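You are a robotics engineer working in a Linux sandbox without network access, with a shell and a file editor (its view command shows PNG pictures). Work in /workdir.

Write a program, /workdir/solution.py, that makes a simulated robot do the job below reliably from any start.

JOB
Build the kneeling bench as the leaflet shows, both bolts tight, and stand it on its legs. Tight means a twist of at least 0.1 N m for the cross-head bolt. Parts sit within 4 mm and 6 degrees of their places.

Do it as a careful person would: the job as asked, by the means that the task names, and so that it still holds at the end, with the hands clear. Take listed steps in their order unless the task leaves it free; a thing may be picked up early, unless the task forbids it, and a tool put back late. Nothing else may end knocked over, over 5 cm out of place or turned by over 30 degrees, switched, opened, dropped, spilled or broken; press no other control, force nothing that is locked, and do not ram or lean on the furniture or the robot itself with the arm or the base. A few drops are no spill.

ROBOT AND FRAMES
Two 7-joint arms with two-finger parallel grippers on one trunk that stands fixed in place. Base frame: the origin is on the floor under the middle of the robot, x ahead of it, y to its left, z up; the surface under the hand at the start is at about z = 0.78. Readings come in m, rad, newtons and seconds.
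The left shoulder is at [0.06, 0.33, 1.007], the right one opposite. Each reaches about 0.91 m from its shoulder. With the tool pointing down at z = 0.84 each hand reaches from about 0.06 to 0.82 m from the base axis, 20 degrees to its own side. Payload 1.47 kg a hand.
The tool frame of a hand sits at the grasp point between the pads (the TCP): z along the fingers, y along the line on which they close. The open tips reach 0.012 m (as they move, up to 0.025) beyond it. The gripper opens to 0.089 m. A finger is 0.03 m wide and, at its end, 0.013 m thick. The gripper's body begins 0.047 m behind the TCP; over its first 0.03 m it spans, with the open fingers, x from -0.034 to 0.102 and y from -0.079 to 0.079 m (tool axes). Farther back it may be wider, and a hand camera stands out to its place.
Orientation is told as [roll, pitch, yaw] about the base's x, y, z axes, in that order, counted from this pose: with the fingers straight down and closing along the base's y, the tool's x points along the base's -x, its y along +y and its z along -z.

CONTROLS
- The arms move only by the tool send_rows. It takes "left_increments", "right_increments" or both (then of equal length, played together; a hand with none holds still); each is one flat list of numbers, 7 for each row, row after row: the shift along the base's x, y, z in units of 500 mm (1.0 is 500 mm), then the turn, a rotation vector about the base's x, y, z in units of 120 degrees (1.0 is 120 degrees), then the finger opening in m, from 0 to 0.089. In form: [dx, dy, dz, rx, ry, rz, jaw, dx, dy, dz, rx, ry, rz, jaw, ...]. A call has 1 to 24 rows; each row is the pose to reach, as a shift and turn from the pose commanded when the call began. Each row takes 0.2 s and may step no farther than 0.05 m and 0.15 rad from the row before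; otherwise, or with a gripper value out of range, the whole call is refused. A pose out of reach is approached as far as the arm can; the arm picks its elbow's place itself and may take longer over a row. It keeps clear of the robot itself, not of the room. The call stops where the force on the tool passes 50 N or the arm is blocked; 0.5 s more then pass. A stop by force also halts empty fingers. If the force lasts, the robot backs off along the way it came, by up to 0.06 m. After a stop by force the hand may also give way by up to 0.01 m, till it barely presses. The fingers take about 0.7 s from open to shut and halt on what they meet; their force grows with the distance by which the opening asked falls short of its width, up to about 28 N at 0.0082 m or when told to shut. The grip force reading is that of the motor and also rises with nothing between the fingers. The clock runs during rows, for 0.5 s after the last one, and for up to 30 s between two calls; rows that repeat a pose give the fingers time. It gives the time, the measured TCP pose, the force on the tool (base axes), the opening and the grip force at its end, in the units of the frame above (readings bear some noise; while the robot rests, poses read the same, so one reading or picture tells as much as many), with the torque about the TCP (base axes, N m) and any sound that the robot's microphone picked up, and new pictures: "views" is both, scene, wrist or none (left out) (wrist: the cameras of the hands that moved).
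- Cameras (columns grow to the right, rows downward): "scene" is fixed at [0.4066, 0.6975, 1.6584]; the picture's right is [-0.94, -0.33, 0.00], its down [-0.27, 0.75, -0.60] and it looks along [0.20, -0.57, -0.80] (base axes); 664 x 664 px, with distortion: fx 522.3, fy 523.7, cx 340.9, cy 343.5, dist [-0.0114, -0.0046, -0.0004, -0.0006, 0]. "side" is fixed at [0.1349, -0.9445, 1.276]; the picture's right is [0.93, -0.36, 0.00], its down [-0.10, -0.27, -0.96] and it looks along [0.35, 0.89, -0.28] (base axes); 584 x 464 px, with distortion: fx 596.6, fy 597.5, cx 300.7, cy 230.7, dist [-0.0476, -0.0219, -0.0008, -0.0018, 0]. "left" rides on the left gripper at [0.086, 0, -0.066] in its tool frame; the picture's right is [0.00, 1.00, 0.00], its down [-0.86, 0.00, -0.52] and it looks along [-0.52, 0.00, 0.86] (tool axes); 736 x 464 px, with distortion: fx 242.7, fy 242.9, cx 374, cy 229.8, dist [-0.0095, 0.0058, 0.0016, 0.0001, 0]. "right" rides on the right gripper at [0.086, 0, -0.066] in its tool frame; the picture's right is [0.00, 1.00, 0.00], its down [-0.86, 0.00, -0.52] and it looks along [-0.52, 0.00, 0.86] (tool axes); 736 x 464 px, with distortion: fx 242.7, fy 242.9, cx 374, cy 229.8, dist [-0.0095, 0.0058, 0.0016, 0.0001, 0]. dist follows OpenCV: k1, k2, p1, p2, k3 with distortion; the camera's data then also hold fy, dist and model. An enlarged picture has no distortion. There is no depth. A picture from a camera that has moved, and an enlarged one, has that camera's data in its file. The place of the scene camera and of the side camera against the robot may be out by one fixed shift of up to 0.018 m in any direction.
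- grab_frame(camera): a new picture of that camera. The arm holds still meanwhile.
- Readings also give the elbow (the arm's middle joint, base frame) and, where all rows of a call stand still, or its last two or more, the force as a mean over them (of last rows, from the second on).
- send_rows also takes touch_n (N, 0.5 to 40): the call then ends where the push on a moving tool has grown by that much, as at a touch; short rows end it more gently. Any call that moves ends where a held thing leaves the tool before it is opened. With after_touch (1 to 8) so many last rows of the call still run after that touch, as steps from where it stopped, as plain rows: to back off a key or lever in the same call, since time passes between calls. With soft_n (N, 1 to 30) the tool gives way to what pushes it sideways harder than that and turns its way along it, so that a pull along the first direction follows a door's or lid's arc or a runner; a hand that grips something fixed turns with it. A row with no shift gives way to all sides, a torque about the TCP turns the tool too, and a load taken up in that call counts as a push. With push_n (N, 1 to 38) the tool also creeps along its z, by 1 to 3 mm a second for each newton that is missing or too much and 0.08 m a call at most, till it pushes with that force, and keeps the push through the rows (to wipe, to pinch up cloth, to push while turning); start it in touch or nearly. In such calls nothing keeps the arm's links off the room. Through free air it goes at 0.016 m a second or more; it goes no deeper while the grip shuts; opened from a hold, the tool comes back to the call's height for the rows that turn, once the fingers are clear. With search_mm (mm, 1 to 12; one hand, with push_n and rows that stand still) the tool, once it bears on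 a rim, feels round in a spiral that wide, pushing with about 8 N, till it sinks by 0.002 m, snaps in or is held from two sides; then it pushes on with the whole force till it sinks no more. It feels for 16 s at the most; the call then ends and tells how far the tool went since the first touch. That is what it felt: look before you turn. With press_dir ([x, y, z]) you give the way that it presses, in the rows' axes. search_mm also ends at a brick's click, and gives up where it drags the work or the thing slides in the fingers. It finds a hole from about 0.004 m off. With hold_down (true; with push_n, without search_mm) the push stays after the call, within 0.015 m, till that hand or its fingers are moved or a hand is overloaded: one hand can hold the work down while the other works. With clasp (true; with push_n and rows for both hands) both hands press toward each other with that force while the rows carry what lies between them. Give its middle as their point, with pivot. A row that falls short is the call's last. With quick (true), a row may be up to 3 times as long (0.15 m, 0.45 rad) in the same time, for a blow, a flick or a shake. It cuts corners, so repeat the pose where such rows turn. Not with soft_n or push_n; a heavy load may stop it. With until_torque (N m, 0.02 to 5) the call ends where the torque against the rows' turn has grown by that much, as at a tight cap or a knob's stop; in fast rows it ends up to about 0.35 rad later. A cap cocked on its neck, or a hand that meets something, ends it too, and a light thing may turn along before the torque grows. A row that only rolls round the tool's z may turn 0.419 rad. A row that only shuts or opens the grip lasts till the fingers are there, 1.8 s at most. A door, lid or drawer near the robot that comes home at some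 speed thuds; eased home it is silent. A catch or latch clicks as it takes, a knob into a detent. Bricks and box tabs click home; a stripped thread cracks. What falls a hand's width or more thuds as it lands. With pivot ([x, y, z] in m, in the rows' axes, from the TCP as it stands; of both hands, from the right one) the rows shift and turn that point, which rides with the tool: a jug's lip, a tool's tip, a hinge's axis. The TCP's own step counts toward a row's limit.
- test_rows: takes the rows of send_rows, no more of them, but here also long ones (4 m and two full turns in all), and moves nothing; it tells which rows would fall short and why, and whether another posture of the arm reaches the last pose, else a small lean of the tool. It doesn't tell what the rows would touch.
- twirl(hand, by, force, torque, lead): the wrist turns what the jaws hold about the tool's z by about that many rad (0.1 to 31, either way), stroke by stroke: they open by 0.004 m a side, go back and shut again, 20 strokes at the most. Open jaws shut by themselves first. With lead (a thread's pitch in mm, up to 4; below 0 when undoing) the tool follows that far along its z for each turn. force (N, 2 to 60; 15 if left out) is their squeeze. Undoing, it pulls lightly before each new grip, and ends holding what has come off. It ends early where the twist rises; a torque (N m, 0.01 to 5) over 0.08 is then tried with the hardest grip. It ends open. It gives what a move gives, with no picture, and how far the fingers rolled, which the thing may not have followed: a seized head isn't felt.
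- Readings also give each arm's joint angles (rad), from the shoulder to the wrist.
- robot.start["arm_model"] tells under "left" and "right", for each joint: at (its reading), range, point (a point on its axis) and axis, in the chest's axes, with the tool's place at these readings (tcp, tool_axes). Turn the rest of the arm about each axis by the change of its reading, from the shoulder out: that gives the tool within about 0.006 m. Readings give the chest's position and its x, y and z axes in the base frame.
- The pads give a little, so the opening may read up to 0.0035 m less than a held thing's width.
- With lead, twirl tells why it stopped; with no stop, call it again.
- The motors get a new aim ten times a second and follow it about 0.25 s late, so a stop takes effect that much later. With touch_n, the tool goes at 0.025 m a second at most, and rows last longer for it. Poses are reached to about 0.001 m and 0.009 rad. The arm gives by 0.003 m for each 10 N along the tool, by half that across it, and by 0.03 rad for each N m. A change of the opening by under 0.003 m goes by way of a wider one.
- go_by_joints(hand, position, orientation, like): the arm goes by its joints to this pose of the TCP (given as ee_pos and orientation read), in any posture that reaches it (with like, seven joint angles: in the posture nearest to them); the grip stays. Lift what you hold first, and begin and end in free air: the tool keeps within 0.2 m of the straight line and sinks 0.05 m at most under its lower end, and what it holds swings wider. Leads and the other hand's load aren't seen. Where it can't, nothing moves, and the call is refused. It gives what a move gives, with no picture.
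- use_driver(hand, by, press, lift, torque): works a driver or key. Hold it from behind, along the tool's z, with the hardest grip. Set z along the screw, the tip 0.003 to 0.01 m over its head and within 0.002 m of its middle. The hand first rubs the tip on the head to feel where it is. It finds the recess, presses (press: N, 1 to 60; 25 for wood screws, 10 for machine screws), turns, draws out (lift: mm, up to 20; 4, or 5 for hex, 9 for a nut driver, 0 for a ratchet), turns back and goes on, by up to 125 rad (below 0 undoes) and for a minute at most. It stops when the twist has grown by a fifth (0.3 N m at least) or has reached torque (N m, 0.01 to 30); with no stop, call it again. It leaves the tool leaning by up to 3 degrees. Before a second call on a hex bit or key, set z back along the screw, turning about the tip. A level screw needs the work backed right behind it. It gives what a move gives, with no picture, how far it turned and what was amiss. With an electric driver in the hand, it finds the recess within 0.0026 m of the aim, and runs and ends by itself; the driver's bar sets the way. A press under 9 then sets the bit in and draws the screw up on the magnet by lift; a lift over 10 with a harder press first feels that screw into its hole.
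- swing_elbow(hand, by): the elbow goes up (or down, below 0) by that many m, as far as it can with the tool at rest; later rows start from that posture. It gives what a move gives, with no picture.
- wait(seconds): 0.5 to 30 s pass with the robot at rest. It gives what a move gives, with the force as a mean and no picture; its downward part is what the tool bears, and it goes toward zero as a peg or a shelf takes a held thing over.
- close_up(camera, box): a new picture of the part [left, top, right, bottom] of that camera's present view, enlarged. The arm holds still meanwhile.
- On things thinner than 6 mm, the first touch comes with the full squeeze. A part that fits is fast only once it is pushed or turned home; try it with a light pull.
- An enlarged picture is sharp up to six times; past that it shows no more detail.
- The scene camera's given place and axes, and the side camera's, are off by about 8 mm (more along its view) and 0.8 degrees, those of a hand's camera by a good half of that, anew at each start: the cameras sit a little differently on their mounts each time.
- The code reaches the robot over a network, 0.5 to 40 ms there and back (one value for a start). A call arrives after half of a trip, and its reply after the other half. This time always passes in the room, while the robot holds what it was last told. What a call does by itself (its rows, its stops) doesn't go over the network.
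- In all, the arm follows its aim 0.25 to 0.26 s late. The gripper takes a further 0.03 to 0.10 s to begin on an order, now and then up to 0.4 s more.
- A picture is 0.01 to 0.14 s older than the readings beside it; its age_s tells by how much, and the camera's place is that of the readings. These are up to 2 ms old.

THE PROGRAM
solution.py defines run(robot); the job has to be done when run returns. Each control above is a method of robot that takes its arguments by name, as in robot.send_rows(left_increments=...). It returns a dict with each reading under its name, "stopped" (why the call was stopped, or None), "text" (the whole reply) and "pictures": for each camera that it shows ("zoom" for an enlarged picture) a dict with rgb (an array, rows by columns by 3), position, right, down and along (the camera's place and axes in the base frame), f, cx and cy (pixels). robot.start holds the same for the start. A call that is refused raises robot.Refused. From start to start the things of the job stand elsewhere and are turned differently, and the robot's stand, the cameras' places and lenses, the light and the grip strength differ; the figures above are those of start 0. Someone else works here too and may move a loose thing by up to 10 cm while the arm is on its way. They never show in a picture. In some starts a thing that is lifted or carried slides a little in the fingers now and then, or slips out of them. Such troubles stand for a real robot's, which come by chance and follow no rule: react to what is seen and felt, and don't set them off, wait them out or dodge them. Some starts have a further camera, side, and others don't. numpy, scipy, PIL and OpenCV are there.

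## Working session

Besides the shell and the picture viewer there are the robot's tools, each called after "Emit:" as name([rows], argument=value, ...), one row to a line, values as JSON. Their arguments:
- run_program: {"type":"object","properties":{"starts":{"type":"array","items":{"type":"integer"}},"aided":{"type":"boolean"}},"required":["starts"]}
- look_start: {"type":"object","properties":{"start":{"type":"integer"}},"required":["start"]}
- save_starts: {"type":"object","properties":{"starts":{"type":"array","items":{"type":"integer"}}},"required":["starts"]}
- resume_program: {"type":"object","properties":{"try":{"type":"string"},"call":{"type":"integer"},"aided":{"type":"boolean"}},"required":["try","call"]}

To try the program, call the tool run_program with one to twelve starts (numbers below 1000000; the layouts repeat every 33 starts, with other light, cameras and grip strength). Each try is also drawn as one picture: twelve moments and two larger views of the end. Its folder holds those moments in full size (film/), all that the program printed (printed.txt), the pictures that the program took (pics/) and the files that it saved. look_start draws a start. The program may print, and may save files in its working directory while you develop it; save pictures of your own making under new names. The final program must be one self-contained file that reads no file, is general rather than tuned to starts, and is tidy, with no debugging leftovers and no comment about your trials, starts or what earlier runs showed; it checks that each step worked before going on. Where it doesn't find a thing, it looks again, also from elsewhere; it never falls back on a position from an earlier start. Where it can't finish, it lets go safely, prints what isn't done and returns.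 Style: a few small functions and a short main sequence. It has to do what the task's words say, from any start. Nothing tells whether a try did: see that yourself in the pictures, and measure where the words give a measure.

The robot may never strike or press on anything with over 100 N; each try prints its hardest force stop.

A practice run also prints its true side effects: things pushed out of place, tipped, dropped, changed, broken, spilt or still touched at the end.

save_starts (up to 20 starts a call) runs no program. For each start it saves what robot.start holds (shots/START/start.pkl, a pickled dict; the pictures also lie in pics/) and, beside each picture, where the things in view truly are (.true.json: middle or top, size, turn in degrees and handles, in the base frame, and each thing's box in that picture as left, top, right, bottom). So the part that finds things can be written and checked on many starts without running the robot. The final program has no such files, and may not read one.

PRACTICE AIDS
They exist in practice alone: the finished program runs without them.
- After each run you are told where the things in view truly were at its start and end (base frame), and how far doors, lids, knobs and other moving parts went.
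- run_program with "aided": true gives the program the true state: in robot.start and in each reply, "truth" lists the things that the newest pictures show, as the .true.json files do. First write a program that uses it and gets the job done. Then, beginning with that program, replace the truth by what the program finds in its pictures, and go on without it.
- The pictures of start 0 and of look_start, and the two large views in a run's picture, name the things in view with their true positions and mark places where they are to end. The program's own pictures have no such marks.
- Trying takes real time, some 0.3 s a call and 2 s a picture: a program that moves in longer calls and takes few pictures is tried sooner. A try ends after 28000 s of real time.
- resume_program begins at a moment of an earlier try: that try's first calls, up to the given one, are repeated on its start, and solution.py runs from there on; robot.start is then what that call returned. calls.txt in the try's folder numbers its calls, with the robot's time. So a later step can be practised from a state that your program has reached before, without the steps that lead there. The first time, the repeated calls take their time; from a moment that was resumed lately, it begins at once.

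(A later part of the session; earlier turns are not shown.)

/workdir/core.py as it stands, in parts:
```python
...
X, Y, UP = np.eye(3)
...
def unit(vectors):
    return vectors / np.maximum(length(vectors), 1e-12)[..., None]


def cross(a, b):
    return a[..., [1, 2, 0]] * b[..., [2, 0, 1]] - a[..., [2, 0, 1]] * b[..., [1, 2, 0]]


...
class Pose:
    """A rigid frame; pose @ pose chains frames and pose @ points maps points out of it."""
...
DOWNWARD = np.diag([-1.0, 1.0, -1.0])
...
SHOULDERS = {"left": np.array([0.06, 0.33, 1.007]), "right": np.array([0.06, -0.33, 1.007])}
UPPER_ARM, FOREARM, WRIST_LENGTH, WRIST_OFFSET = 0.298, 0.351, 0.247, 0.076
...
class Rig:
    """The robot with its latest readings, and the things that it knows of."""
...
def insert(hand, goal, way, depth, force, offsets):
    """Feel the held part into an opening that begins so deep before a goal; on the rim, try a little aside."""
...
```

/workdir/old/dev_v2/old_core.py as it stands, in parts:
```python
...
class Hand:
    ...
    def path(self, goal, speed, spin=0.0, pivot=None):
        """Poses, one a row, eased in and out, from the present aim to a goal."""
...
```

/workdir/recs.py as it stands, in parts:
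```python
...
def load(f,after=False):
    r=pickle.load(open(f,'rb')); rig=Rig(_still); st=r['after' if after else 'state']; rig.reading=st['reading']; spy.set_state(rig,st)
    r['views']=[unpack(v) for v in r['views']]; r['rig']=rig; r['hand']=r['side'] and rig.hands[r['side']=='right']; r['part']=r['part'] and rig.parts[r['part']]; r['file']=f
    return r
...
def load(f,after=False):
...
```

Emit:
run_program(starts=[6,18,19,3], aided=true)

```text
start 6: the program ran to its end; ended at 1101 s after 376 calls; force stops 0; side effects: none; picture: runs/034_start6/film.png
truly, at the start (base frame, m): bench seat middle [0.366, 0.062, 0.79], turned -93.0 degrees; bench leg middle [0.576, 0.197, 0.881], turned -85.0 degrees; bench leg middle [0.582, 0.127, 0.881], turned 95.0 degrees; locking bar middle [0.634, 0.339, 0.789], turned 1.0 degrees; cross-head bolt middle [0.508, 0.0, 0.799], turned 33.0 degrees; cross-head bolt middle [0.651, 0.294, 0.799], turned 29.0 degrees; electric cross screwdriver middle [0.36, 0.415, 0.939], turned 1.0 degrees; cross screwdriver middle [0.443, 0.417, 0.881], turned 1.0 degrees; way bar (green end pushed in: it drives in; red: o middle [0.36, 0.411, 0.888], slid to 0.005 (shut -0.005, open 0.005); electric cross screwdriver shaft middle [0.359, 0.416, 0.835], turned to 0.0 degrees (shut 0.0, open 360.0); tool block middle [0.402, 0.417, 0.815], turned 1.0 degrees; leg holder middle [0.581, 0.137, 0.795], turned -85.0 degrees
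truly, at the end (base frame, m): bench seat middle [0.365, 0.062, 0.79], turned -93.0 degrees; bench leg middle [0.373, 0.222, 0.875], turned -93.0 degrees; bench leg middle [0.355, -0.098, 0.875], turned -93.0 degrees; locking bar middle [0.357, -0.076, 0.818], turned 87.0 degrees; cross-head bolt middle [0.508, 0.0, 0.799], turned 33.0 degrees; cross-head bolt middle [0.651, 0.294, 0.799], turned 29.0 degrees; electric cross screwdriver middle [0.36, 0.415, 0.939], turned 1.0 degrees; way bar (green end pushed in: it drives in; red: o middle [0.36, 0.411, 0.888], slid to 0.005 (shut -0.005, open 0.005); electric cross screwdriver shaft middle [0.359, 0.416, 0.835], turned to 0.0 degrees (shut 0.0, open 360.0); cross screwdriver middle [0.443, 0.417, 0.881], turned 1.0 degrees; tool block middle [0.402, 0.417, 0.815], turned 1.0 degrees
truly, parts that move: way bar (green end pushed in: it drives in; red: o slides from -5 (shut) to 5 (open) mm: 5 at the start, 5 to 5 on the way, 5 at the end; electric cross screwdriver shaft turns from 0 (shut) to 360 (open) degrees: 0 at the start, 0 to 0 on the way, 0 at the end; left prop table drawer slides from 0 (shut) to 705 (open) mm: 0 at the start, 0 to 0 on the way, 0 at the end
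Trouble with fitting the locking bar: the locking bar jams
#22 locate locking bar moved 234.0 err [-125.2  193.3  -29. ] yaw 90.0/87.0 tilt 0.0/3 q [0.19, 0.2
Trouble with fitting the locking bar: the locking bar is not to be seen
#23 locate locking bar moved 78.7 err [-127.8  271.9  -29. ] yaw 90.6/87.0 tilt 0.0/3 q [0.21, 0.2,
Trouble with fitting the locking bar: the locking bar is not to be seen
#24 locate locking bar moved 1.1 err [-126.9  272.7  -29. ] yaw 90.6/87.0 tilt 0.0/3 q [0.21, 0.22,
Trouble with fitting the locking bar: the locking bar is not to be seen
#25 locate locking bar moved 3.9 err [-127.4  276.5  -29. ] yaw 90.2/87.0 tilt 0.0/3 q [0.21, 0.21,
Trouble with fitting the locking bar: the locking bar is not to be seen
#26 locate locking bar moved 8.0 err [-126.9  284.5  -29. ] yaw 90.0/87.0 tilt 0.0/3 q [0.21, 0.21,
Trouble with fitting the locking bar: the locking bar is not to be seen
#27 locate locking bar moved 67.2 err [-162.7  341.4  -29. ] yaw 87.5/87.0 tilt 0.0/3 q [0.22, 0.21
Trouble with fitting the locking bar: the locking bar is not to be seen
#28 locate locking bar moved 36.3 err [-160.7  305.1  -29. ] yaw 90.1/87.0 tilt 0.0/3 q [0.21, 0.22
Trouble with fitting the locking bar: the locking bar is not to be seen
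#29 locate locking bar moved 16.3 err [-164.   321.2  -29. ] yaw 90.0/87.0 tilt 0.0/3 q [0.21, 0.25
#31 inspect leg moved 16.3 err [  0.9   3.1 -15.8] yaw 89.5/-93.0 tilt 0.3/0 q [0.74, 0.74, 0.77, 0
#32 sight leg moved 7.9 err [ -6.1  -0.8 -15.8] yaw 84.8/-93.0 tilt 0.3/0 q [0.65]
#33 sight leg moved 7.1 err [  1.   -0.2 -15.8] yaw 87.0/-93.0 tilt 0.3/0 q [0.67]
#39 locate locking bar moved 89.4 err [-88.8 358.7  -9. ] yaw -5.6/87.0 tilt 0.0/3 q [0.24, 0.21, 0
#40 sight locking bar moved 85.1 err [-88.8 358.7  -9. ] yaw -5.6/87.0 tilt 0.0/3 q [0.5]
Trouble with fitting the locking bar: the right arm stopped: out of reach
Trouble with fitting the locking bar: the right arm stopped: out of reach
Not done: fitting the locking bar, putting the bolts in, tightening the bolts, standing the bench up
The hands are not back at rest: the right arm stopped: out of reach
sim 1101 real 2470

start 18: the program ran to its end; ended at 651 s after 490 calls; force stops 0; side effects: kb tools power is still touched; picture: runs/034_start18/film.png
truly, at the start (base frame, m): bench seat middle [0.399, -0.062, 0.79], turned -84.0 degrees; bench leg middle [0.61, 0.078, 0.881], turned -94.0 degrees; bench leg middle [0.605, 0.008, 0.881], turned 86.0 degrees; locking bar middle [0.584, 0.247, 0.789], turned 2.0 degrees; cross-head bolt middle [0.564, -0.108, 0.799], turned 55.0 degrees; cross-head bolt middle [0.566, 0.14, 0.799], turned -66.0 degrees; electric cross screwdriver middle [0.367, 0.344, 0.939], turned 20.0 degrees; flaxseed eye pillow middle [0.576, -0.475, 0.792]; way bar (green end pushed in: it drives in; red: o middle [0.368, 0.34, 0.888], slid to 0.005 (shut -0.005, open 0.005); cross screwdriver middle [0.445, 0.374, 0.881], turned 20.0 degrees; rolled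 green yoga mat middle [0.825, -0.238, 0.841]; cork yoga block middle [0.77, -0.5, 0.818], turned -2.0 degrees; electric cross screwdriver shaft middle [0.366, 0.345, 0.835], turned to 0.0 degrees (shut 0.0, open 360.0); leg holder middle [0.606, 0.018, 0.795], turned -94.0 degrees; tool block middle [0.406, 0.36, 0.815], turned 20.0 degrees
truly, at the end (base frame, m): bench seat middle [0.399, -0.063, 0.79], turned -84.0 degrees; bench leg middle [0.417, -0.222, 0.875], turned -84.0 degrees; bench leg middle [0.382, 0.096, 0.875], turned -84.0 degrees; locking bar middle [0.399, -0.063, 0.819], turned 96.0 degrees; cross-head bolt middle [0.389, 0.021, 0.812], turned -56.0 degrees; cross-head bolt middle [0.408, -0.147, 0.813], turned -84.0 degrees; cross screwdriver middle [0.444, 0.374, 0.881], turned 20.0 degrees; tool block middle [0.406, 0.36, 0.815], turned 20.0 degrees
truly, parts that move: way bar (green end pushed in: it drives in; red: o slides from -5 (shut) to 5 (open) mm: 5 at the start, 5 to 5 on the way, 5 at the end; electric cross screwdriver shaft turns from 0 (shut) to 360 (open) degrees: 0 at the start, -7342.3 to 0 on the way, -7342.3 at the end; right prop table drawer slides from 0 (shut) to 705 (open) mm: 0 at the start, 0 to 0 on the way, 0 at the end
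Trouble with putting the bolts in: the right arm stopped: stopped in row 8 (right hand): the arm was blocked (forearm on something outside); the commanded pose is now the measured one
Trouble with putting the bolts in: the right arm stopped: stopped in row 11 (right hand): the arm was blocked (forearm on something outside); the commanded pose is now the measured one
#52 bolt bolt moved 6.9 err [ 2.1 -0.3 -3.6] yaw 6.4/-84.0 tilt 0.0/0 q [0.68, 0.36]
#58 bolt bolt moved 0.0 err [-0.2  0.7  3.7] yaw 6.2/-56.0 tilt 0.0/0 q [0.0]
Trouble with tightening the bolts: a bolt's head is not to be seen
#62 bolt bolt moved 0.0 err [-0.2  0.7  3.7] yaw 6.2/-56.0 tilt 0.0/0 q [0.0]
Trouble with tightening the bolts: a bolt's head is not to be seen
#66 bolt bolt moved 0.0 err [-0.2  0.7  3.7] yaw 6.2/-56.0 tilt 0.0/0 q [0.0]
Trouble with tightening the bolts: a bolt's head is not to be seen
#70 bolt bolt moved 0.0 err [-0.2  0.7  3.7] yaw 6.2/-56.0 tilt 0.0/0 q [0.0]
Trouble with tightening the bolts: a bolt's head is not to be seen
#74 bolt bolt moved 0.0 err [-0.2  0.7  3.7] yaw 6.2/-56.0 tilt 0.0/0 q [0.0]
Trouble with tightening the bolts: a bolt's head is not to be seen
#78 bolt bolt moved 0.0 err [-0.2  0.7  3.7] yaw 6.2/-56.0 tilt 0.0/0 q [0.0]
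Trouble with tightening the bolts: a bolt's head is not to be seen
#82 bolt bolt moved 0.0 err [-0.2  0.7  3.7] yaw 6.2/-56.0 tilt 0.0/0 q [0.0]
Trouble with tightening the bolts: a bolt's head is not to be seen
#86 bolt bolt moved 0.0 err [-0.2  0.7  3.7] yaw 6.2/-56.0 tilt 0.0/0 q [0.0]
Trouble with tightening the bolts: a bolt's head is not to be seen
Not done: tightening the bolts, standing the bench up
sim 651 real 1636

start 19: the program ran to its end; ended at 335 s after 188 calls; force stops 0; side effects: kb bar on the floor; picture: runs/034_start19/film.png
truly, at the start (base frame, m): bench seat middle [0.461, -0.333, 0.79], turned -138.0 degrees; bench leg middle [0.702, -0.371, 0.881], turned -134.0 degrees; bench leg middle [0.653, -0.421, 0.881], turned 46.0 degrees; locking bar middle [0.776, -0.216, 0.789], turned -42.0 degrees; cross-head bolt middle [0.719, -0.24, 0.799], turned 141.0 degrees; cross-head bolt middle [0.692, -0.261, 0.799], turned 35.0 degrees
truly, at the end (base frame, m): bench seat middle [0.46, -0.332, 0.79], turned -138.0 degrees; bench leg middle [0.342, -0.44, 0.875], turned -138.0 degrees; bench leg middle [0.579, -0.225, 0.875], turned -138.0 degrees; locking bar middle [0.35, -0.153, 0.009], turned 72.0 degrees; cross-head bolt middle [0.719, -0.24, 0.799], turned 141.0 degrees; cross-head bolt middle [0.692, -0.261, 0.799], turned 35.0 degrees; way bar (green end pushed in: it drives in; red: o middle [0.747, -0.05, 0.888], slid to 0.005 (shut -0.005, open 0.005); electric cross screwdriver middle [0.75, -0.047, 0.939], turned -54.0 degrees; electric cross screwdriver shaft middle [0.751, -0.046, 0.835], turned to 0.0 degrees (shut 0.0, open 360.0); tool block middle [0.776, -0.08, 0.815], turned -54.0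 degrees
truly, parts that move: way bar (green end pushed in: it drives in; red: o slides from -5 (shut) to 5 (open) mm: 5 at the start, 5 to 5 on the way, 5 at the end; electric cross screwdriver shaft turns from 0 (shut) to 360 (open) degrees: 0 at the start, 0 to 0 on the way, 0 at the end; left prop table drawer slides from 0 (shut) to 705 (open) mm: 0 at the start, 0 to 0 on the way, 0 at the end
#3 locate leg moved 0.2 err [-0.1  0.9  0. ] yaw 45.4/-134.0 tilt 0.0/0 q [0.23, 0.22, 0.24, 0.46,
#19 locate seat moved 0.0 err [ 0.3 -0.   0. ] yaw 42.3/-138.0 tilt 0.0/0 q []
Trouble with fitting the locking bar: the left arm stopped: out of reach
#21 locate seat moved 0.0 err [ 0.3 -0.   0. ] yaw 42.3/-138.0 tilt 0.0/0 q []
Trouble with fitting the locking bar: the left arm stopped: out of reach
#22 locate seat moved 0.0 err [ 0.3 -0.   0. ] yaw 42.3/-138.0 tilt 0.0/0 q []
Trouble with fitting the locking bar: the left arm stopped: out of reach
#23 locate seat moved 0.0 err [ 0.3 -0.   0. ] yaw 42.3/-138.0 tilt 0.0/0 q []
Trouble with fitting the locking bar: the left arm stopped: out of reach
#24 locate seat moved 0.0 err [ 0.3 -0.   0. ] yaw 42.3/-138.0 tilt 0.0/0 q []
Trouble with fitting the locking bar: the left arm stopped: out of reach
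#25 locate seat moved 0.0 err [ 0.3 -0.   0. ] yaw 42.3/-138.0 tilt 0.0/0 q []
Trouble with fitting the locking bar: the left arm stopped: out of reach
#26 locate seat moved 0.0 err [ 0.3 -0.   0. ] yaw 42.3/-138.0 tilt 0.0/0 q []
Trouble with fitting the locking bar: the left arm stopped: out of reach
#27 locate seat moved 0.7 err [0.9 0.1 0. ] yaw 42.1/-138.0 tilt 0.0/0 q [0.27, 0.23, 0.29, 0.23, 0
Trouble with fitting the locking bar: the left arm stopped: out of reach
Trouble with fitting the locking bar: the left arm stopped: out of reach
Trouble with fitting the locking bar: the right arm stopped: out of reach
Not done: fitting the locking bar, putting the bolts in, tightening the bolts, standing the bench up
The hands are not back at rest: the left arm stopped: out of reach
sim 335 real 738

start 3: the program ran to its end; ended at 1902 s after 441 calls; force stops 0; side effects: none; picture: runs/034_start3/film.png
truly, at the start (base frame, m): bench seat middle [0.392, 0.019, 0.79], turned 92.0 degrees; bench leg middle [0.587, 0.192, 0.881], turned -93.0 degrees; bench leg middle [0.584, 0.122, 0.881], turned 87.0 degrees; locking bar middle [0.615, 0.284, 0.789], turned -2.0 degrees; cross-head bolt middle [0.72, 0.086, 0.799], turned 125.0 degrees; cross-head bolt middle [0.722, 0.387, 0.799], turned 30.0 degrees; electric cross screwdriver middle [0.432, 0.449, 0.939], turned -20.0 degrees; way bar (green end pushed in: it drives in; red: o middle [0.43, 0.445, 0.888], slid to 0.005 (shut -0.005, open 0.005); cross screwdriver middle [0.51, 0.421, 0.881], turned -20.0 degrees; electric cross screwdriver shaft middle [0.432, 0.45, 0.835], turned to 0.0 degrees (shut 0.0, open 360.0); tool block middle [0.472, 0.435, 0.815], turned -20.0 degrees
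truly, at the end (base frame, m): bench seat middle [0.39, 0.019, 0.79], turned 92.0 degrees; bench leg middle [0.384, 0.178, 0.875], turned -88.0 degrees; bench leg middle [0.396, -0.141, 0.875], turned -88.0 degrees; locking bar middle [0.393, -0.088, 0.817], turned 92.0 degrees; cross-head bolt middle [0.72, 0.086, 0.799], turned 125.0 degrees; cross-head bolt middle [0.722, 0.387, 0.799], turned 30.0 degrees; electric cross screwdriver middle [0.432, 0.449, 0.939], turned -20.0 degrees; way bar (green end pushed in: it drives in; red: o middle [0.43, 0.445, 0.888], slid to 0.005 (shut -0.005, open 0.005); cross screwdriver middle [0.51, 0.421, 0.881], turned -20.0 degrees; electric cross screwdriver shaft middle [0.432, 0.45, 0.835], turned to 0.0 degrees (shut 0.0, open 360.0); tool block middle [0.472, 0.435, 0.815], turned -20.0 degrees
truly, parts that move: way bar (green end pushed in: it drives in; red: o slides from -5 (shut) to 5 (open) mm: 5 at the start, 5 to 5 on the way, 5 at the end; electric cross screwdriver shaft turns from 0 (shut) to 360 (open) degrees: 0 at the start, 0 to 0 on the way, 0 at the end; left prop table drawer slides from 0 (shut) to 705 (open) mm: 0 at the start, 0 to 0 on the way, 0 at the end; right prop table drawer slides from 0 (shut) to 705 (open) mm: 0 at the start, 0 to 0 on the way, 0 at the end
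#14 inspect leg moved 20.2 err [ -0.5   2.9 -19.8] yaw 93.6/-88.0 tilt 0.8/0 q [0.76, 0.74, 0.75, 0
#15 locate leg moved 49.4 err [ -7.6  14.6 -66. ] yaw -177.9/-88.0 tilt 90.0/0 q [0.21, 0.19, 0.19,
#16 sight leg moved 48.2 err [ -7.6  14.6 -66. ] yaw -177.9/-88.0 tilt 90.0/0 q [0.54]
Trouble with setting the legs: the leg is not to be seen
#17 locate leg moved 0.8 err [ -8.2  14.1 -66. ] yaw -178.4/-88.0 tilt 90.0/0 q [0.18, 0.19, 0.19, 
Trouble with setting the legs: the leg is not to be seen
#18 locate leg moved 0.3 err [ -8.2  14.4 -66. ] yaw -178.0/-88.0 tilt 90.0/0 q [0.18, 0.2, 0.19, 0
Trouble with setting the legs: the leg is not to be seen
#19 locate leg moved 0.3 err [ -8.2  14.7 -66. ] yaw -178.2/-88.0 tilt 90.0/0 q [0.19, 0.19, 0.19, 
Trouble with setting the legs: the leg is not to be seen
#20 locate leg moved 1.1 err [ -9.2  14.6 -66. ] yaw -179.0/-88.0 tilt 90.0/0 q [0.19, 0.2, 0.2, 0.
Trouble with setting the legs: the leg is not to be seen
#21 locate leg moved 1.4 err [ -7.9  14.5 -66. ] yaw -177.9/-88.0 tilt 90.0/0 q [0.15, 0.2, 0.16, 0
Trouble with setting the legs: the leg is not to be seen
#22 locate leg moved 60.4 err [-10.   74.9 -66. ] yaw -177.9/-88.0 tilt 90.0/0 q [0.19, 0.2, 0.17, 
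Trouble with setting the legs: the leg is not to be seen
#23 locate leg moved 105.1 err [ 1.9  5.4 12. ] yaw 92.0/-88.0 tilt 0.0/0 q [0.19, 0.23, 0.21, 0.33
#26 sight leg moved 5.7 err [-0.9  0.3 12. ] yaw 91.9/-88.0 tilt 0.0/0 q [0.65]
Trouble with fitting the locking bar: the locking bar jams
#41 locate locking bar moved 268.5 err [-173.1  202.8  -28. ] yaw 83.0/92.0 tilt 0.0/3 q [0.19, 0.1
Trouble with fitting the locking bar: the locking bar is not to be seen
#42 locate locking bar moved 136.8 err [-194.3  337.9  -28. ] yaw 85.1/92.0 tilt 0.0/3 q [0.2, 0.19
Trouble with fitting the locking bar: the locking bar is not to be seen
Not done: fitting the locking bar, putting the bolts in, tightening the bolts, standing the bench up
sim 1902 real 4654
```

```bash
cd /workdir; grep -n "" runs/034_start6/log.txt | sed -n 1,95p | cut -c1-190
```

```text
1: 43  74.7 #1 findseat seat moved 0.0 err [-0.5  0.3  0. ] yaw 86.8/-93.0 tilt 0.0/0 q [0.31, 0.23, 0.19, 0.16, 0.2, 0.31] 
2: 59  96.4 #2 survey seat moved 0.0 err [-0.5  0.3  0. ] yaw 86.8/-93.0 tilt 0.0/0 q [0.46, 0.47, 0.24, 0.23, 0.24, 0.47] 
3: 59  96.4 #2 survey electric driver moved 0.0 err [-0.9  0.1  0. ] yaw 1.6/1.0 tilt 0.0/0 q [0.46, 0.47, 0.24, 0.23, 0.24, 0.47] 
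4: 59  96.4 #2 survey leg moved 0.0 err [-0.6 -0.5  0. ] yaw 95.1/-85.0 tilt 0.0/0 q [0.46, 0.47, 0.24, 0.23, 0.24, 0.47] 
5: 59  96.4 #2 survey leg moved 0.0 err [-0.2  0.2 -0. ] yaw -84.9/95.0 tilt 0.0/0 q [0.46, 0.47, 0.24, 0.23, 0.24, 0.47] 
6: 59  96.4 #2 survey locking bar moved 0.0 err [-0.5  0.   0. ] yaw 1.3/1.0 tilt 0.0/0 q [0.46, 0.47, 0.24, 0.23, 0.24, 0.47] 
7: 59  96.4 #2 survey bolt moved 0.0 err [ 0.2 -1.3  0.5] yaw 4.1/33.0 tilt 0.0/0 q [0.46, 0.47, 0.24, 0.23, 0.24, 0.47] 
8: 59  96.4 #2 survey bolt moved 0.0 err [ 0.2 -0.5  0.5] yaw 0.4/29.0 tilt 0.0/0 q [0.46, 0.47, 0.24, 0.23, 0.24, 0.47] 
9: 63 135.2 #3 sight leg moved 0.6 err [-0.4  0.   0. ] yaw 95.3/-85.0 tilt 0.0/0 q [0.64] 
10: 66 141.1      l {'touch_n': 6} [0.5645, 0.1957, 0.9548] F [0.9, 0.4, -0.4] M [0.0, 0.0, 0.02] jaw 0.0396
11: 69 143.8 close_on left leg [0.5656 0.1961 0.9538] lean 0.45 roll 0.4 q7 0.7 jaw 0.0181
12: 72 145.6 #4 held leg moved 0.0 err [ 0.3 -0.  -0.7] yaw 95.7/-85.0 tilt 0.3/0 q [0.67, 0.68] 
13: 76 149.8 #5 seat seat moved 0.0 err [-0.5  0.3  0. ] yaw 86.8/-93.0 tilt 0.0/0 q [0.77] 
14: 78 149.8 #6 held leg moved 0.0 err [ 1.  -0.4 -0.8] yaw 86.4/-94.0 tilt 0.0/0 q [0.71, 0.73] 
15: 79 153.1      l {'touch_n': 7.0} [0.3539, 0.2228, 0.9676] F [-0.9, -0.2, -2.0] M [-0.01, -0.03, -0.03] jaw 0.0181
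16: 81 155.6      l {'touch_n': 3.5} [0.3537, 0.2234, 0.9555] F [0.6, -1.1, -2.2] M [-0.01, 0.0, 0.0] jaw 0.0181
17: 82 156.3      l {'touch_n': 5.25} [0.354, 0.2235, 0.9578] F [1.0, 0.5, -0.4] M [0.03, 0.04, -0.01] jaw 0.0181
18: 82 156.3 insert left [0.354  0.2235 0.9578] lean 0.53 roll 0.5 q7 0.8 jaw 0.0181
19: 83 157.2      l {'touch_n': 2.5} [0.3507, 0.2237, 0.9579] F [1.9, -0.8, -1.2] M [0.02, -0.21, -0.03] jaw 0.0181
20: 84 158.9      l {'touch_n': 3.5} [0.3627, 0.2225, 0.9532] F [0.5, -0.4, -2.8] M [0.01, -0.07, 0.02] jaw 0.0181
21: 85 159.9      l {'touch_n': 3.5} [0.3631, 0.2227, 0.9482] F [-0.5, -0.4, -1.6] M [0.02, 0.0, 0.01] jaw 0.0181
22: 86 160.8 lower_leg left [0.3631 0.2227 0.9483] lean 0.45 roll 0.4 q7 0.8 jaw 0.0257
23: 88 163.4 let_go left seat [0.3618 0.2237 1.0226] lean 0.45 roll 0.5 q7 0.7 jaw 0.0397
24: 93 165.0 #7 seat seat moved 0.6 err [-0.1  0.3  0. ] yaw 86.9/-93.0 tilt 0.0/0 q [0.77] 
25: 93 165.0 #8 inspect leg moved 0.9 err [0.5 0.1 0. ] yaw 86.9/-93.0 tilt 0.0/0 q [0.71, 0.72] fitted
26: 93 165.0 #8 inspect seat moved 0.6 err [-0.1  0.3  0. ] yaw 86.9/-93.0 tilt 0.0/0 q [0.71, 0.72] 
27: 96 170.0 #9 sight leg moved 0.4 err [ 0.1 -0.1 -0. ] yaw -84.8/95.0 tilt 0.0/0 q [0.75] 
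28: 98 175.5      l {'touch_n': 6} [0.5818, 0.1264, 0.9376] F [0.6, -0.7, -0.4] M [0.0, 0.02, -0.01] jaw 0.0397
29:101 178.8 close_on left leg [0.5819 0.1275 0.9344] lean 0.00 roll 0.5 q7 0.4 jaw 0.0182
30:104 180.5 #10 held leg moved 0.0 err [-0.1 -0.1  0.2] yaw -85.1/95.0 tilt 0.1/0 q [0.76, 0.76] 
31:109 188.8 #11 seat seat moved 0.0 err [-0.1  0.3  0. ] yaw 86.9/-93.0 tilt 0.0/0 q [0.71] 
32:111 188.8 #12 held leg moved 0.0 err [-0.3 -0.  -0.1] yaw 87.0/-93.0 tilt 0.3/0 q [0.71, 0.72] 
33:112 192.1      l {'touch_n': 7.0} [0.3469, -0.0963, 0.9493] F [-0.1, -0.7, -2.2] M [-0.01, 0.01, 0.0] jaw 0.0182
34:115 195.3      l {'touch_n': 3.5} [0.3473, -0.0971, 0.9384] F [-0.3, -1.7, -2.2] M [-0.03, -0.02, 0.04] jaw 0.0182
35:116 196.0      l {'touch_n': 5.25} [0.3473, -0.0972, 0.9378] F [-0.2, -0.5, -1.6] M [-0.07, 0.01, 0.02] jaw 0.0182
36:116 196.0 insert left [ 0.3473 -0.0972  0.9378] lean 0.09 roll -2.2 q7 -2.2 jaw 0.0182
37:117 197.0      l {'touch_n': 2.5} [0.3439, -0.0969, 0.9378] F [0.7, -0.4, -1.5] M [0.02, -0.06, 0.0] jaw 0.0182
38:118 198.7      l {'touch_n': 3.5} [0.3553, -0.0972, 0.9327] F [-1.5, 0.5, -1.6] M [-0.04, 0.04, 0.0] jaw 0.0182
39:119 199.6      l {'touch_n': 3.5} [0.3553, -0.0972, 0.9294] F [-0.3, -0.1, -2.2] M [-0.02, 0.0, 0.0] jaw 0.0182
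40:120 200.5 lower_leg left [ 0.3553 -0.0972  0.9295] lean 0.01 roll -2.2 q7 -2.2 jaw 0.0258
41:122 203.4 let_go left seat [ 0.3549 -0.0972  1.0046] lean 0.01 roll -2.2 q7 -2.2 jaw 0.0397
42:128 211.5 #13 seat seat moved 0.9 err [-0.8  0.8  0. ] yaw 86.9/-93.0 tilt 0.0/0 q [0.78] 
43:128 211.5 #14 inspect leg moved 0.7 err [-0.   0.5  0. ] yaw 86.9/-93.0 tilt 0.0/0 q [0.72, 0.72, 0.79, 0.77] fitted
44:128 211.5 #14 inspect leg moved 1.0 err [-0.6  0.   0. ] yaw 86.9/-93.0 tilt 0.0/0 q [0.72, 0.72, 0.79, 0.77] fitted
45:128 211.5 #14 inspect seat moved 0.9 err [-0.8  0.8  0. ] yaw 86.9/-93.0 tilt 0.0/0 q [0.72, 0.72, 0.79, 0.77] 
46:131 219.8 #15 sight locking bar moved 0.0 err [-0.5  0.   0. ] yaw 1.2/1.0 tilt 0.0/0 q [0.76] 
47:134 225.3      l {'touch_n': 6} [0.5582, 0.3369, 0.8113] F [0.3, 0.6, -0.9] M [-0.04, 0.03, 0.0] jaw 0.0465
48:136 227.4 close_on left locking bar [0.5582 0.3368 0.8115] lean 0.20 roll 0.0 q7 -0.2 jaw 0.0359
49:139 229.2 #16 held locking bar moved 0.0 err [-0.2 -0.7  0.3] yaw 1.0/1.0 tilt 0.1/0 q [0.73, 0.74] 
50:144 239.8 #17 seat seat moved 1.5 err [ 0.1 -0.4  0. ] yaw 87.0/-93.0 tilt 0.0/0 q [0.66] 
51:146 239.8 #18 held locking bar moved 0.0 err [ 0.2 -0.5  0.3] yaw -27.2/-27.0 tilt 0.2/0 q [0.77, 0.78] 
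52:147 243.0      l {'touch_n': 3} [0.2539, 0.0977, 0.8312] F [-0.2, -0.2, -0.9] M [0.03, 0.1, -0.02] jaw 0.0359 stopped in row 9 (left hand): touch; the commanded pose now 
53:149 245.5 let_go left [0.2627 0.0942 0.8805] lean 0.21 roll 0.3 q7 0.3 jaw 0.0455
54:149 245.5 relay locking bar
55:154 260.2 #19 sight locking bar moved 0.5 err [-0.8 -0.5  0. ] yaw -27.0/-27.0 tilt 0.0/0 q [0.79] 
56:156 264.8      r {'touch_n': 6} [0.2255, 0.1109, 0.8339] F [0.2, 0.3, 0.9] M [0.0, 0.01, 0.02] jaw 0.0461
57:159 267.6 close_on right locking bar [0.2273 0.1115 0.8304] lean 0.18 roll 1.4 q7 -0.9 jaw 0.0359
58:162 269.2 #20 held locking bar moved 0.6 err [-0.4  0.6  0.4] yaw -27.0/-27.0 tilt 0.1/0 q [0.75, 0.77] 
59:167 288.4 #21 held locking bar moved 0.5 err [-0.  -0.3  0.7] yaw 87.2/87.0 tilt 0.2/0 q [0.71, 0.74] 
60:168 290.9      r {'touch_n': 5.0} [0.3421, -0.397, 0.841] F [0.3, -0.3, -0.8] M [-0.09, 0.0, 0.0] jaw 0.0359
61:170 293.3      r {'touch_n': 2.5} [0.3409, -0.3862, 0.8406] F [0.4, -0.6, -1.3] M [-0.12, -0.02, 0.01] jaw 0.0359
62:171 294.2      r {'touch_n': 3.75} [0.3406, -0.3791, 0.8402] F [0.3, -0.4, -0.9] M [-0.13, 0.03, 0.02] jaw 0.0359
63:171 294.2 insert right [ 0.3406 -0.3791  0.8402] lean 0.18 roll -1.3 q7 0.8 jaw 0.0359
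64:172 299.6      r {'touch_n': 3} [0.3459, -0.2658, 0.8409] F [-0.2, 0.2, -1.6] M [-0.15, 0.01, -0.02] jaw 0.0359
65:173 304.1      r {'touch_n': 3} [0.3525, -0.1804, 0.8398] F [-0.4, 0.5, 0.2] M [-0.01, -0.04, 0.0] jaw 0.0359 stopped in row 19 (right hand): touch; the commanded pose no
66:173 304.1 PRINT Trouble with fitting the locking bar: the locking bar jams
67:173 304.1 ['run', 'fit_bar', 'start_bar', 'thread_bar', 'slide_bar']
68:173 304.1 back_away left [0.2985 0.5486 1.1503] lean 0.01 roll 0.3 q7 0.7 jaw 0.0455
69:174 305.5      r {'touch_n': 3} [0.3519, -0.1813, 0.8399] F [0.1, 0.3, -0.7] M [-0.1, 0.01, 0.02] jaw 0.0359 stopped in row 2 (right hand): touch; the commanded pose now
70:176 310.0      r {'touch_n': 10} [0.3516, -0.1917, 0.8996] F [0.6, 0.8, 0.6] M [0.0, 0.01, 0.02] jaw 0.0457
71:176 310.0 back_away right [ 0.3516 -0.1917  0.8996] lean 0.18 roll -1.9 q7 1.5 jaw 0.0457
72:202 407.6 #22 locate locking bar moved 234.0 err [-125.2  193.3  -29. ] yaw 90.0/87.0 tilt 0.0/3 q [0.19, 0.2, 0.18, 0.19, 0.16, 0.25] 
73:202 407.6 recover
74:202 407.6 PRINT Trouble with fitting the locking bar: the locking bar is not to be seen
75:202 407.6 ['run', 'recover', 'locate', 'find']
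76:202 407.6 back_away left [0.2996 0.5496 1.1506] lean 0.00 roll 0.3 q7 0.7 jaw 0.0455
77:202 407.6 back_away right [ 0.4032 -0.1748  1.1491] lean 0.55 roll 0.0 q7 -0.3 jaw 0.0457
78:223 508.5 #23 locate locking bar moved 78.7 err [-127.8  271.9  -29. ] yaw 90.6/87.0 tilt 0.0/3 q [0.21, 0.2, 0.21, 0.2, 0.18, 0.22] 
79:223 508.5 recover
80:223 508.5 PRINT Trouble with fitting the locking bar: the locking bar is not to be seen
81:223 508.5 ['run', 'recover', 'locate', 'find']
82:223 508.5 back_away left [0.2857 0.0597 1.1491] lean 0.54 roll 0.0 q7 0.0 jaw 0.0455
83:223 508.5 back_away right [ 0.3    -0.5516  1.1508] lean 0.00 roll -0.3 q7 0.3 jaw 0.0457
84:241 598.5 #24 locate locking bar moved 1.1 err [-126.9  272.7  -29. ] yaw 90.6/87.0 tilt 0.0/3 q [0.21, 0.22, 0.2, 0.19, 0.17, 0.21] 
85:241 598.5 recover
86:241 598.5 PRINT Trouble with fitting the locking bar: the locking bar is not to be seen
87:241 598.5 ['run', 'recover', 'locate', 'find']
88:241 598.5 back_away left [0.2789 0.1328 1.1484] lean 0.54 roll 0.0 q7 0.1 jaw 0.0455
89:241 598.5 back_away right [ 0.3    -0.5517  1.1506] lean 0.00 roll -0.3 q7 0.3 jaw 0.0457
90:259 684.0 #25 locate locking bar moved 3.9 err [-127.4  276.5  -29. ] yaw 90.2/87.0 tilt 0.0/3 q [0.21, 0.21, 0.2, 0.19, 0.2, 0.21] 
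91:259 684.0 recover
92:259 684.0 PRINT Trouble with fitting the locking bar: the locking bar is not to be seen
93:259 684.0 ['run', 'recover', 'locate', 'find']
94:259 684.0 back_away left [0.2789 0.1348 1.151 ] lean 0.54 roll 0.0 q7 0.1 jaw 0.0455
95:259 684.0 back_away right [ 0.2999 -0.5515  1.1506] lean 0.00 roll -0.3 q7 0.3 jaw 0.0457
```

```bash
cd /workdir; grep -v "touch_n" runs/034_start19/log.txt | sed -n 8,48p | cut -c1-210; echo; grep -n -B3 -A12 "blocked" runs/034_start18/log.txt | sed -n 1,40p | cut -c1-220
```

```text
 51  82.5 #2 survey bolt moved 0.0 err [-0.   1.2  0.5] yaw 0.0/141.0 tilt 0.0/0 q [0.47, 0.45, 0.22, 0.2, 0.24, 0.45] 
 60 122.2 #3 locate leg moved 0.2 err [-0.1  0.9  0. ] yaw 45.4/-134.0 tilt 0.0/0 q [0.23, 0.22, 0.24, 0.46, 0.69, 0.7] 
 60 122.2 #4 sight leg moved 0.2 err [-0.1  0.9  0. ] yaw 45.4/-134.0 tilt 0.0/0 q [0.62] 
 63 151.7 #5 sight leg moved 0.3 err [0.2 0.9 0. ] yaw 45.4/-134.0 tilt 0.0/0 q [0.63] 
 67 158.5 close_on right leg [ 0.6946 -0.3624  0.9535] lean 0.45 roll -0.9 q7 0.7 jaw 0.0182
 70 160.2 #6 held leg moved 1.0 err [-1.5  0.7  0.9] yaw 44.9/-135.0 tilt 0.4/0 q [0.67, 0.7] 
 75 167.6 #7 seat seat moved 0.0 err [-0.3 -0.9  0. ] yaw 41.7/-138.0 tilt 0.0/0 q [0.73] 
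 77 167.6 #8 held leg moved 0.0 err [-0.7  1.6  1.2] yaw 41.4/-138.0 tilt 0.1/0 q [0.67, 0.67] 
 81 173.9 insert right [ 0.328  -0.4245  0.9548] lean 0.53 roll -0.9 q7 1.5 jaw 0.0182
 85 178.4 lower_leg right [ 0.3342 -0.4313  0.9469] lean 0.45 roll -0.8 q7 1.4 jaw 0.0247
 87 181.1 let_go right seat [ 0.3333 -0.4313  1.0227] lean 0.45 roll -0.8 q7 1.4 jaw 0.0399
 92 182.6 #9 seat seat moved 1.0 err [-0.1  0.2  0. ] yaw 42.1/-138.0 tilt 0.0/0 q [0.8] 
 92 182.6 #10 inspect leg moved 0.8 err [ 0.1 -0.1  0. ] yaw 42.1/-138.0 tilt 0.0/0 q [0.76, 0.75] fitted
 92 182.6 #10 inspect seat moved 1.0 err [-0.1  0.2  0. ] yaw 42.1/-138.0 tilt 0.0/0 q [0.76, 0.75] 
 95 186.7 #11 sight leg moved 0.9 err [0.7 0.1 0. ] yaw -134.6/46.0 tilt 0.0/0 q [0.71] 
101 195.0 close_on right leg [ 0.6534 -0.4208  0.9355] lean 0.01 roll -0.6 q7 1.0 jaw 0.018
104 196.8 #12 held leg moved 0.9 err [ 0.1  0.5 -0.2] yaw -134.5/46.0 tilt 0.4/0 q [0.73, 0.78] 
109 204.8 #13 seat seat moved 0.0 err [-0.1  0.2  0. ] yaw 42.1/-138.0 tilt 0.0/0 q [0.74] 
111 204.8 #14 held leg moved 0.0 err [ 0.1 -0.2 -0.7] yaw 42.0/-138.0 tilt 0.4/1 q [0.74, 0.76] 
116 211.9 insert right [ 0.5724 -0.2183  0.9383] lean 0.08 roll 2.1 q7 -1.4 jaw 0.018
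120 216.4 lower_leg right [ 0.5774 -0.2234  0.9304] lean 0.01 roll 2.1 q7 -1.4 jaw 0.0257
122 219.0 let_go right seat [ 0.578  -0.2235  1.0053] lean 0.01 roll 2.1 q7 -1.5 jaw 0.0395
128 227.1 #15 seat seat moved 1.0 err [ 0.3 -0.   0. ] yaw 42.3/-138.0 tilt 0.0/0 q [0.78] 
128 227.1 #16 inspect leg moved 0.4 err [-0.1  0.3  0. ] yaw 42.3/-138.0 tilt 0.0/0 q [0.76, 0.74, 0.73, 0.74] fitted
128 227.1 #16 inspect leg moved 1.6 err [-0.4  0.7  0. ] yaw 42.3/-138.0 tilt 0.0/0 q [0.76, 0.74, 0.73, 0.74] fitted
128 227.1 #16 inspect seat moved 1.0 err [ 0.3 -0.   0. ] yaw 42.3/-138.0 tilt 0.0/0 q [0.76, 0.74, 0.73, 0.74] 
131 235.3 #17 sight locking bar moved 0.4 err [-0.3  0.   0. ] yaw -42.4/-42.0 tilt 0.0/0 q [0.76] 
134 241.1 close_on right locking bar [ 0.6767 -0.1248  0.8084] lean 0.00 roll -1.1 q7 0.7 jaw 0.0362
137 242.8 #18 held locking bar moved 0.0 err [0.4 0.1 0.2] yaw -42.3/-42.0 tilt 0.2/0 q [0.73, 0.7] 
145 264.3      l {} [0.4609, -0.2695, 1.1501] F [-0.6, 0.4, 0.8] M [-0.02, 0.0, 0.0] jaw 0.0887 left hand out of reach, approached as far as the arm can: row 2 (row 2: the arm would meet the other arm; short by
145 264.3 #19 locate seat moved 0.0 err [ 0.3 -0.   0. ] yaw 42.3/-138.0 tilt 0.0/0 q [] 
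145 264.3 #20 seat seat moved 0.0 err [ 0.3 -0.   0. ] yaw 42.3/-138.0 tilt 0.0/0 q [0.62] 
145 264.3 relay locking bar
145 264.3 PRINT Trouble with fitting the locking bar: the left arm stopped: out of reach
145 264.3 ['run', 'fit_bar', 'start_bar', 'relay', 'bring', 'sight_seat', 'locate', '<genexpr>', 'look_down', 'travel', 'follow']
145 264.3 back_away left [ 0.4609 -0.2695  1.1501] lean 0.54 roll 0.0 q7 0.2 jaw 0.0887
146 266.5 back_away right [ 0.3818 -0.1519  0.8687] lean 0.00 roll -1.8 q7 2.0 jaw 0.0362
150 268.4      l {} [0.4601, -0.2704, 1.1504] F [0.5, 0.0, 0.9] M [0.02, -0.03, 0.03] jaw 0.0887 left hand out of reach, approached as far as the arm can: row 2 (row 2: the arm would meet the other arm; short b
150 268.4 #21 locate seat moved 0.0 err [ 0.3 -0.   0. ] yaw 42.3/-138.0 tilt 0.0/0 q [] 
150 268.4 recover
150 268.4 PRINT Trouble with fitting the locking bar: the left arm stopped: out of reach

100-251 418.6 #33 inspect bolt moved 0.9 err [0.  0.8 0. ] yaw 6.6/-25.0 tilt 0.0/0 q [0.71] fitted
101-251 418.6 #33 inspect seat moved 0.6 err [0.4 0.7 0. ] yaw 96.5/-84.0 tilt 0.0/0 q [0.71] 
102-254 426.4 #34 sight bolt moved 1.6 err [-0.5  0.3  0.5] yaw 87.6/-66.0 tilt 0.0/0 q [0.78] 
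103:257 430.3      r {'touch_n': 6} [0.567, 0.1404, 0.8735] F [-0.3, -0.7, 0.6] M [-0.02, -0.04, -0.03] jaw 0.0247 the right forearm leant on something, up to 58 N hardest press of base, trunk or arm so far: 57 N stopped
104-257 430.3 close_on right bolt [0.567  0.1404 0.8735] lean 0.16 roll 0.8 q7 -0.3 jaw 0.0247
105:257 430.3 PRINT Trouble with putting the bolts in: the right arm stopped: stopped in row 8 (right hand): the arm was blocked (forearm on something outside); the commanded pose is now the measured one
106-257 430.3 ['run', 'set_bolts', 'pick', 'close_on', 'move', 'follow']
107-257 430.3 back_away left [0.2992 0.5506 1.1508] lean 0.01 roll 0.2 q7 0.7 jaw 0.0463
108-258 431.0      r {} [0.5675, 0.1401, 0.8738] F [0.24, 0.03, -0.22] M [-0.01, 0.02, -0.02] jaw 0.0247 the right forearm leant on something, up to 25 N hardest press of base, trunk or arm so far: 57 N
109-259 434.3      r {'touch_n': 10} [0.5656, 0.1311, 0.9337] F [0.2, 0.2, 0.5] M [-0.03, 0.0, -0.03] jaw 0.0247 hardest press of base, trunk or arm so far: 57 N
110-259 434.3 back_away right [0.5656 0.1311 0.9337] lean 0.16 roll 0.8 q7 -0.3 jaw 0.0247
111-260 439.2      r {} [0.3727, -0.084, 1.0693] F [0.7, 0.0, -0.2] M [-0.05, 0.04, 0.0] jaw 0.0247 hardest press of base, trunk or arm so far: 57 N
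112-264 439.2 #35 seat seat moved 0.6 err [0.  0.3 0. ] yaw 96.4/-84.0 tilt 0.0/0 q [0.81] 
113-264 439.2 #36 inspect bolt moved 0.7 err [-0.4  0.2  0. ] yaw 6.5/-25.0 tilt 0.0/0 q [0.7] fitted
114-264 439.2 #36 inspect seat moved 0.6 err [0.  0.3 0. ] yaw 96.4/-84.0 tilt 0.0/0 q [0.7] 
115-264 439.2 recover
116-265 446.7      r {} [0.565, 0.1401, 0.8872] F [-0.1, 0.5, 0.2] M [-0.01, -0.02, 0.0] jaw 0.0247 hardest press of base, trunk or arm so far: 57 N
117-267 446.7 #37 sight bolt moved 0.4 err [-0.1  0.5  0.5] yaw 87.6/-66.0 tilt 0.0/0 q [0.77] 
118-268 447.7      r {} [0.5664, 0.1389, 0.8876] F [0.0, 0.1, -0.1] M [0.02, 0.01, 0.0] jaw 0.0247 hardest press of base, trunk or arm so far: 57 N
119:269 450.4      r {'touch_n': 6} [0.5686, 0.1399, 0.8607] F [0.3, 0.4, -0.4] M [0.03, -0.01, -0.03] jaw 0.0247 the right forearm leant on something, up to 59 N hardest press of base, trunk or arm so far: 58 N stopped 
120-269 450.4 close_on right bolt [0.5686 0.1399 0.8607] lean 0.16 roll 0.8 q7 -0.3 jaw 0.0247
121:269 450.4 PRINT Trouble with putting the bolts in: the right arm stopped: stopped in row 11 (right hand): the arm was blocked (forearm on something outside); the commanded pose is now the measured one
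122-269 450.4 ['run', 'set_bolts', 'pick', 'close_on', 'move', 'follow']
123-269 450.4 back_away left [0.2995 0.5503 1.1508] lean 0.01 roll 0.2 q7 0.7 jaw 0.0463
124-270 451.1      r {} [0.5689, 0.1399, 0.86] F [0.07, 0.11, 0.1] M [-0.02, 0.02, 0.02] jaw 0.0247 the right forearm leant on something, up to 12 N hardest press of base, trunk or arm so far: 58 N
125-271 454.4      r {'touch_n': 10} [0.5667, 0.1313, 0.9196] F [1.0, -0.1, -0.6] M [-0.01, -0.02, 0.03] jaw 0.0247 hardest press of base, trunk or arm so far: 58 N
126-271 454.4 back_away right [0.5667 0.1313 0.9196] lean 0.16 roll 0.8 q7 -0.3 jaw 0.0247
127-272 459.4      r {} [0.371, -0.0852, 1.0699] F [-0.1, -0.2, 0.0] M [0.0, 0.02, 0.04] jaw 0.0247 hardest press of base, trunk or arm so far: 58 N
128-276 459.4 #38 seat seat moved 0.2 err [0.2 0.2 0. ] yaw 96.5/-84.0 tilt 0.0/0 q [0.81] 
129-276 459.4 #39 inspect bolt moved 0.7 err [-0.4  0.9  0. ] yaw 6.5/-25.0 tilt 0.0/0 q [0.7] fitted
130-276 459.4 #39 inspect seat moved 0.2 err [0.2 0.2 0. ] yaw 96.5/-84.0 tilt 0.0/0 q [0.7] 
131-276 459.4 recover
132-277 466.7      r {} [0.5665, 0.1392, 0.8873] F [0.7, -0.4, 1.2] M [0.01, -0.04, 0.02] jaw 0.0247 hardest press of base, trunk or arm so far: 58 N
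133-279 466.7 #40 sight bolt moved 0.2 err [-0.1  0.4  0.5] yaw 87.6/-66.0 tilt 0.0/0 q [0.78] 
```

View /workdir/runs/034_start19/film.png

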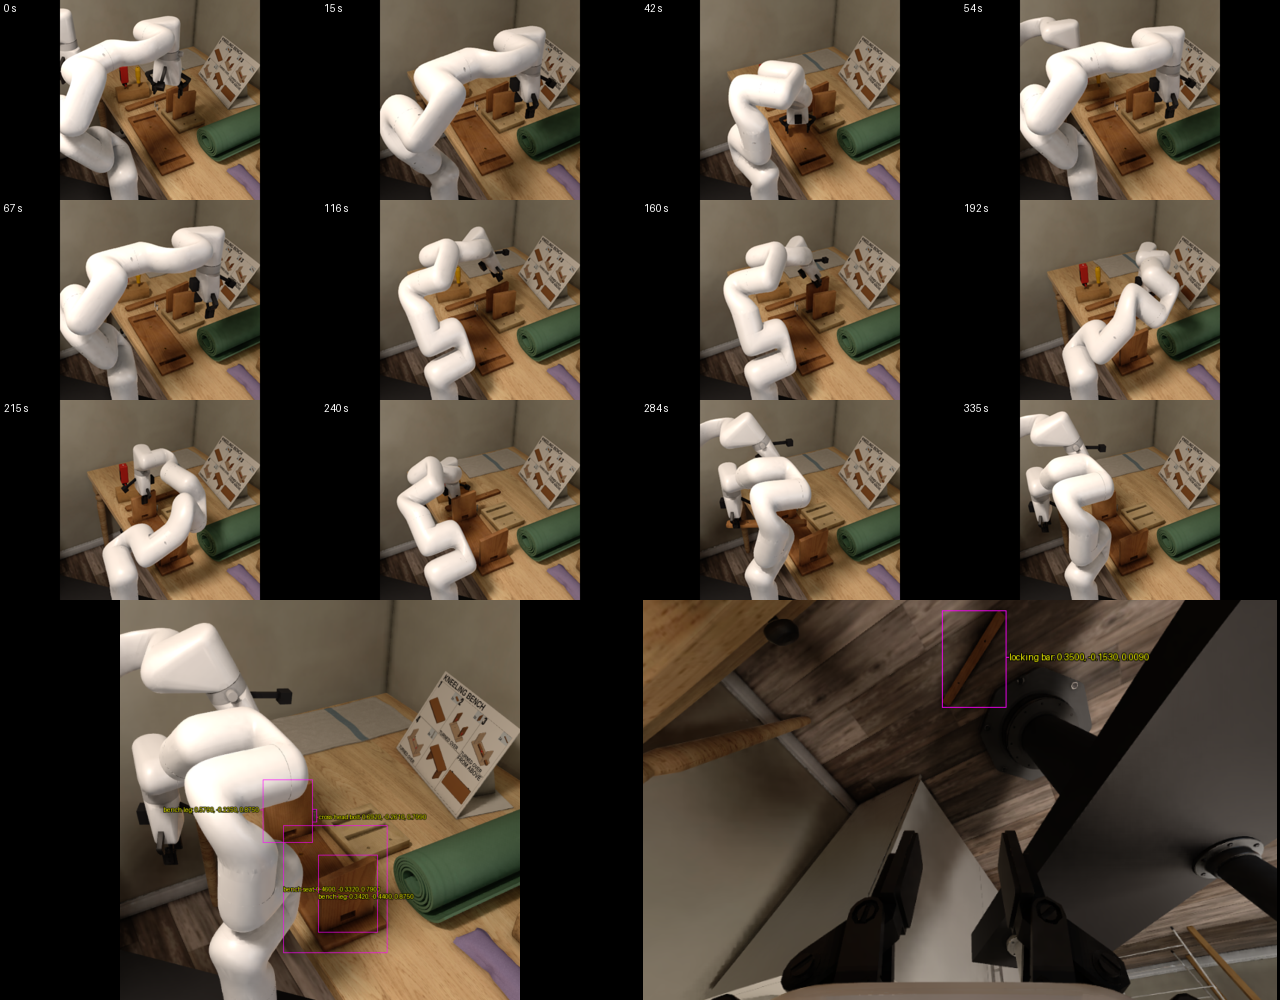

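```bash
cd /workdir; cat > /tmp/t.py <<'E'
import sys; sys.path.insert(0,'/workdir')
from recs import *
import collections
for run in sorted(glob.glob('/workdir/runs/03[24]_start*')):
    o=[]
    for f in sorted(glob.glob(run+'/rec/*')):
        r=pickle.load(open(f,'rb'))
        if not r['side']: continue
        rd=r['state']['reading']; s=r['side']
        rig=Rig(recs_still) if 0 else None
        P=Pose(rd[s+'_ee_pos'],Rotation.from_euler('xyz',rd[s+'_orientation']).as_matrix()@DOWNWARD)
        sh=SHOULDERS[s]; arm=P.p-WRIST_LENGTH*P.z-sh; w=arm-WRIST_OFFSET*unit(arm-(arm@P.z)*P.z)
        e=np.array(rd[s+'_elbow'])-sh; u=unit(w); up=unit(UP-u*u[2]); out=cross(up,u)*(1 if s=='left' else -1)
        o.append(f"{s[0]}{np.degrees(np.arctan2(e@out,e@up)):.0f}")
    print(run[14:],' '.join(k for k,_ in itertools.groupby(o)))
E
python /tmp/t.py
```

```text
032_start12 l-7 l-8 l6 l-6 l4 l-1 l-2 l-5 r-6 r-2 r16 r2 r-1
032_start13 l9 l7 l-4 l12 l9 l5 l3 l5 l-14 r19 r21 r-0 r14 r15 r3 r15 r18 r3 l0 l1 l-2 l-3 l0 l-0 l9
032_start14 l-10 l-9 l-3 l-2 r29 r28 r40 r39 l-3 l-10 l4 r18 r13 r-28 r-21 r-12 r-41 l37 l39 l33 l29 l31 l27 l26 l89 l52 l51 l99 l100 l-13 l-11 l7 l6 l42 l-3 l-14
032_start15 l-25 l-9 l-12 l-6 l-4 l-5 l11 l12 l-7 l-9 l3 r-9 r-3 r-1 r-4 r-1 r-14 l17 l6 l26 l35 l33 l27 l26
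032_start16 l-13 l-11 l6 l7 l-11 l-18 l-17 l-28 l-29 l6 r17 r19 r-1 r11 r2 r12 r3 l-28 l-27 l1 l2 l-25 l-24 l-4 l-2 l58 l59 l39 l38 l44 l42 l72 r11 r-4
032_start17 r10 r12 r-15 r-16 r1 r2 r-13 r-12 l1 l9 r-24 r-22 r-11 r24 r20 r14 l2 l-0 r-4 r1 r-0 r-1 r11 r10 r7 r6 r-4 r-3 r-4 r-3 r-4
032_start18 l-11 l-9 l3 r49 r48 r-21 r-24 l-11 l-13 l-2 r-25 r-21 r3 r-6 r-1 r-25 l-8 l-11 l8 r13 r-5 r20 r21 r1 r0 l34 l-17 l-16 l5 l4 l31
032_start19 r37 r35 r-22 r-23 r25 r22 r42 r41 r29
034_start18 r-15 r34 r20 r36 l-10 l-8 l-0 l-3 l0 l1 l4 r51 r50 r34 r27 r31 r34 r49 l-0 l2 r78 r80 r65 r64 r84 r59 r80 r81 r57 r79 r80 r63 r51 r62 l24 l23 l-6 l-5 l-4 l2 l1 l0 l1 l2 l1 l2 l1
034_start19 r-32 r-23 r-24 r46 r35 r45 r43 r67 r34 r66 r-38 r-39 r18 l37 l38
034_start3 l2 l-1 l-2 l-0 l-3 l-4 l8 l-7 l9 r-37 l-7 l31 r-33 r-31 r-51 r-33 l-4 l-7 l-1 r-2 r3 r-0 r-12 r-5
034_start6 l5 l3 l12 l2 l12 l-8 l-1 l-4 l-0 l-11 l-12 l2 r24 r25 r-17 l-5 l19 r-21 r-23 r-19 r-20 r-31 r-22 r-32
```

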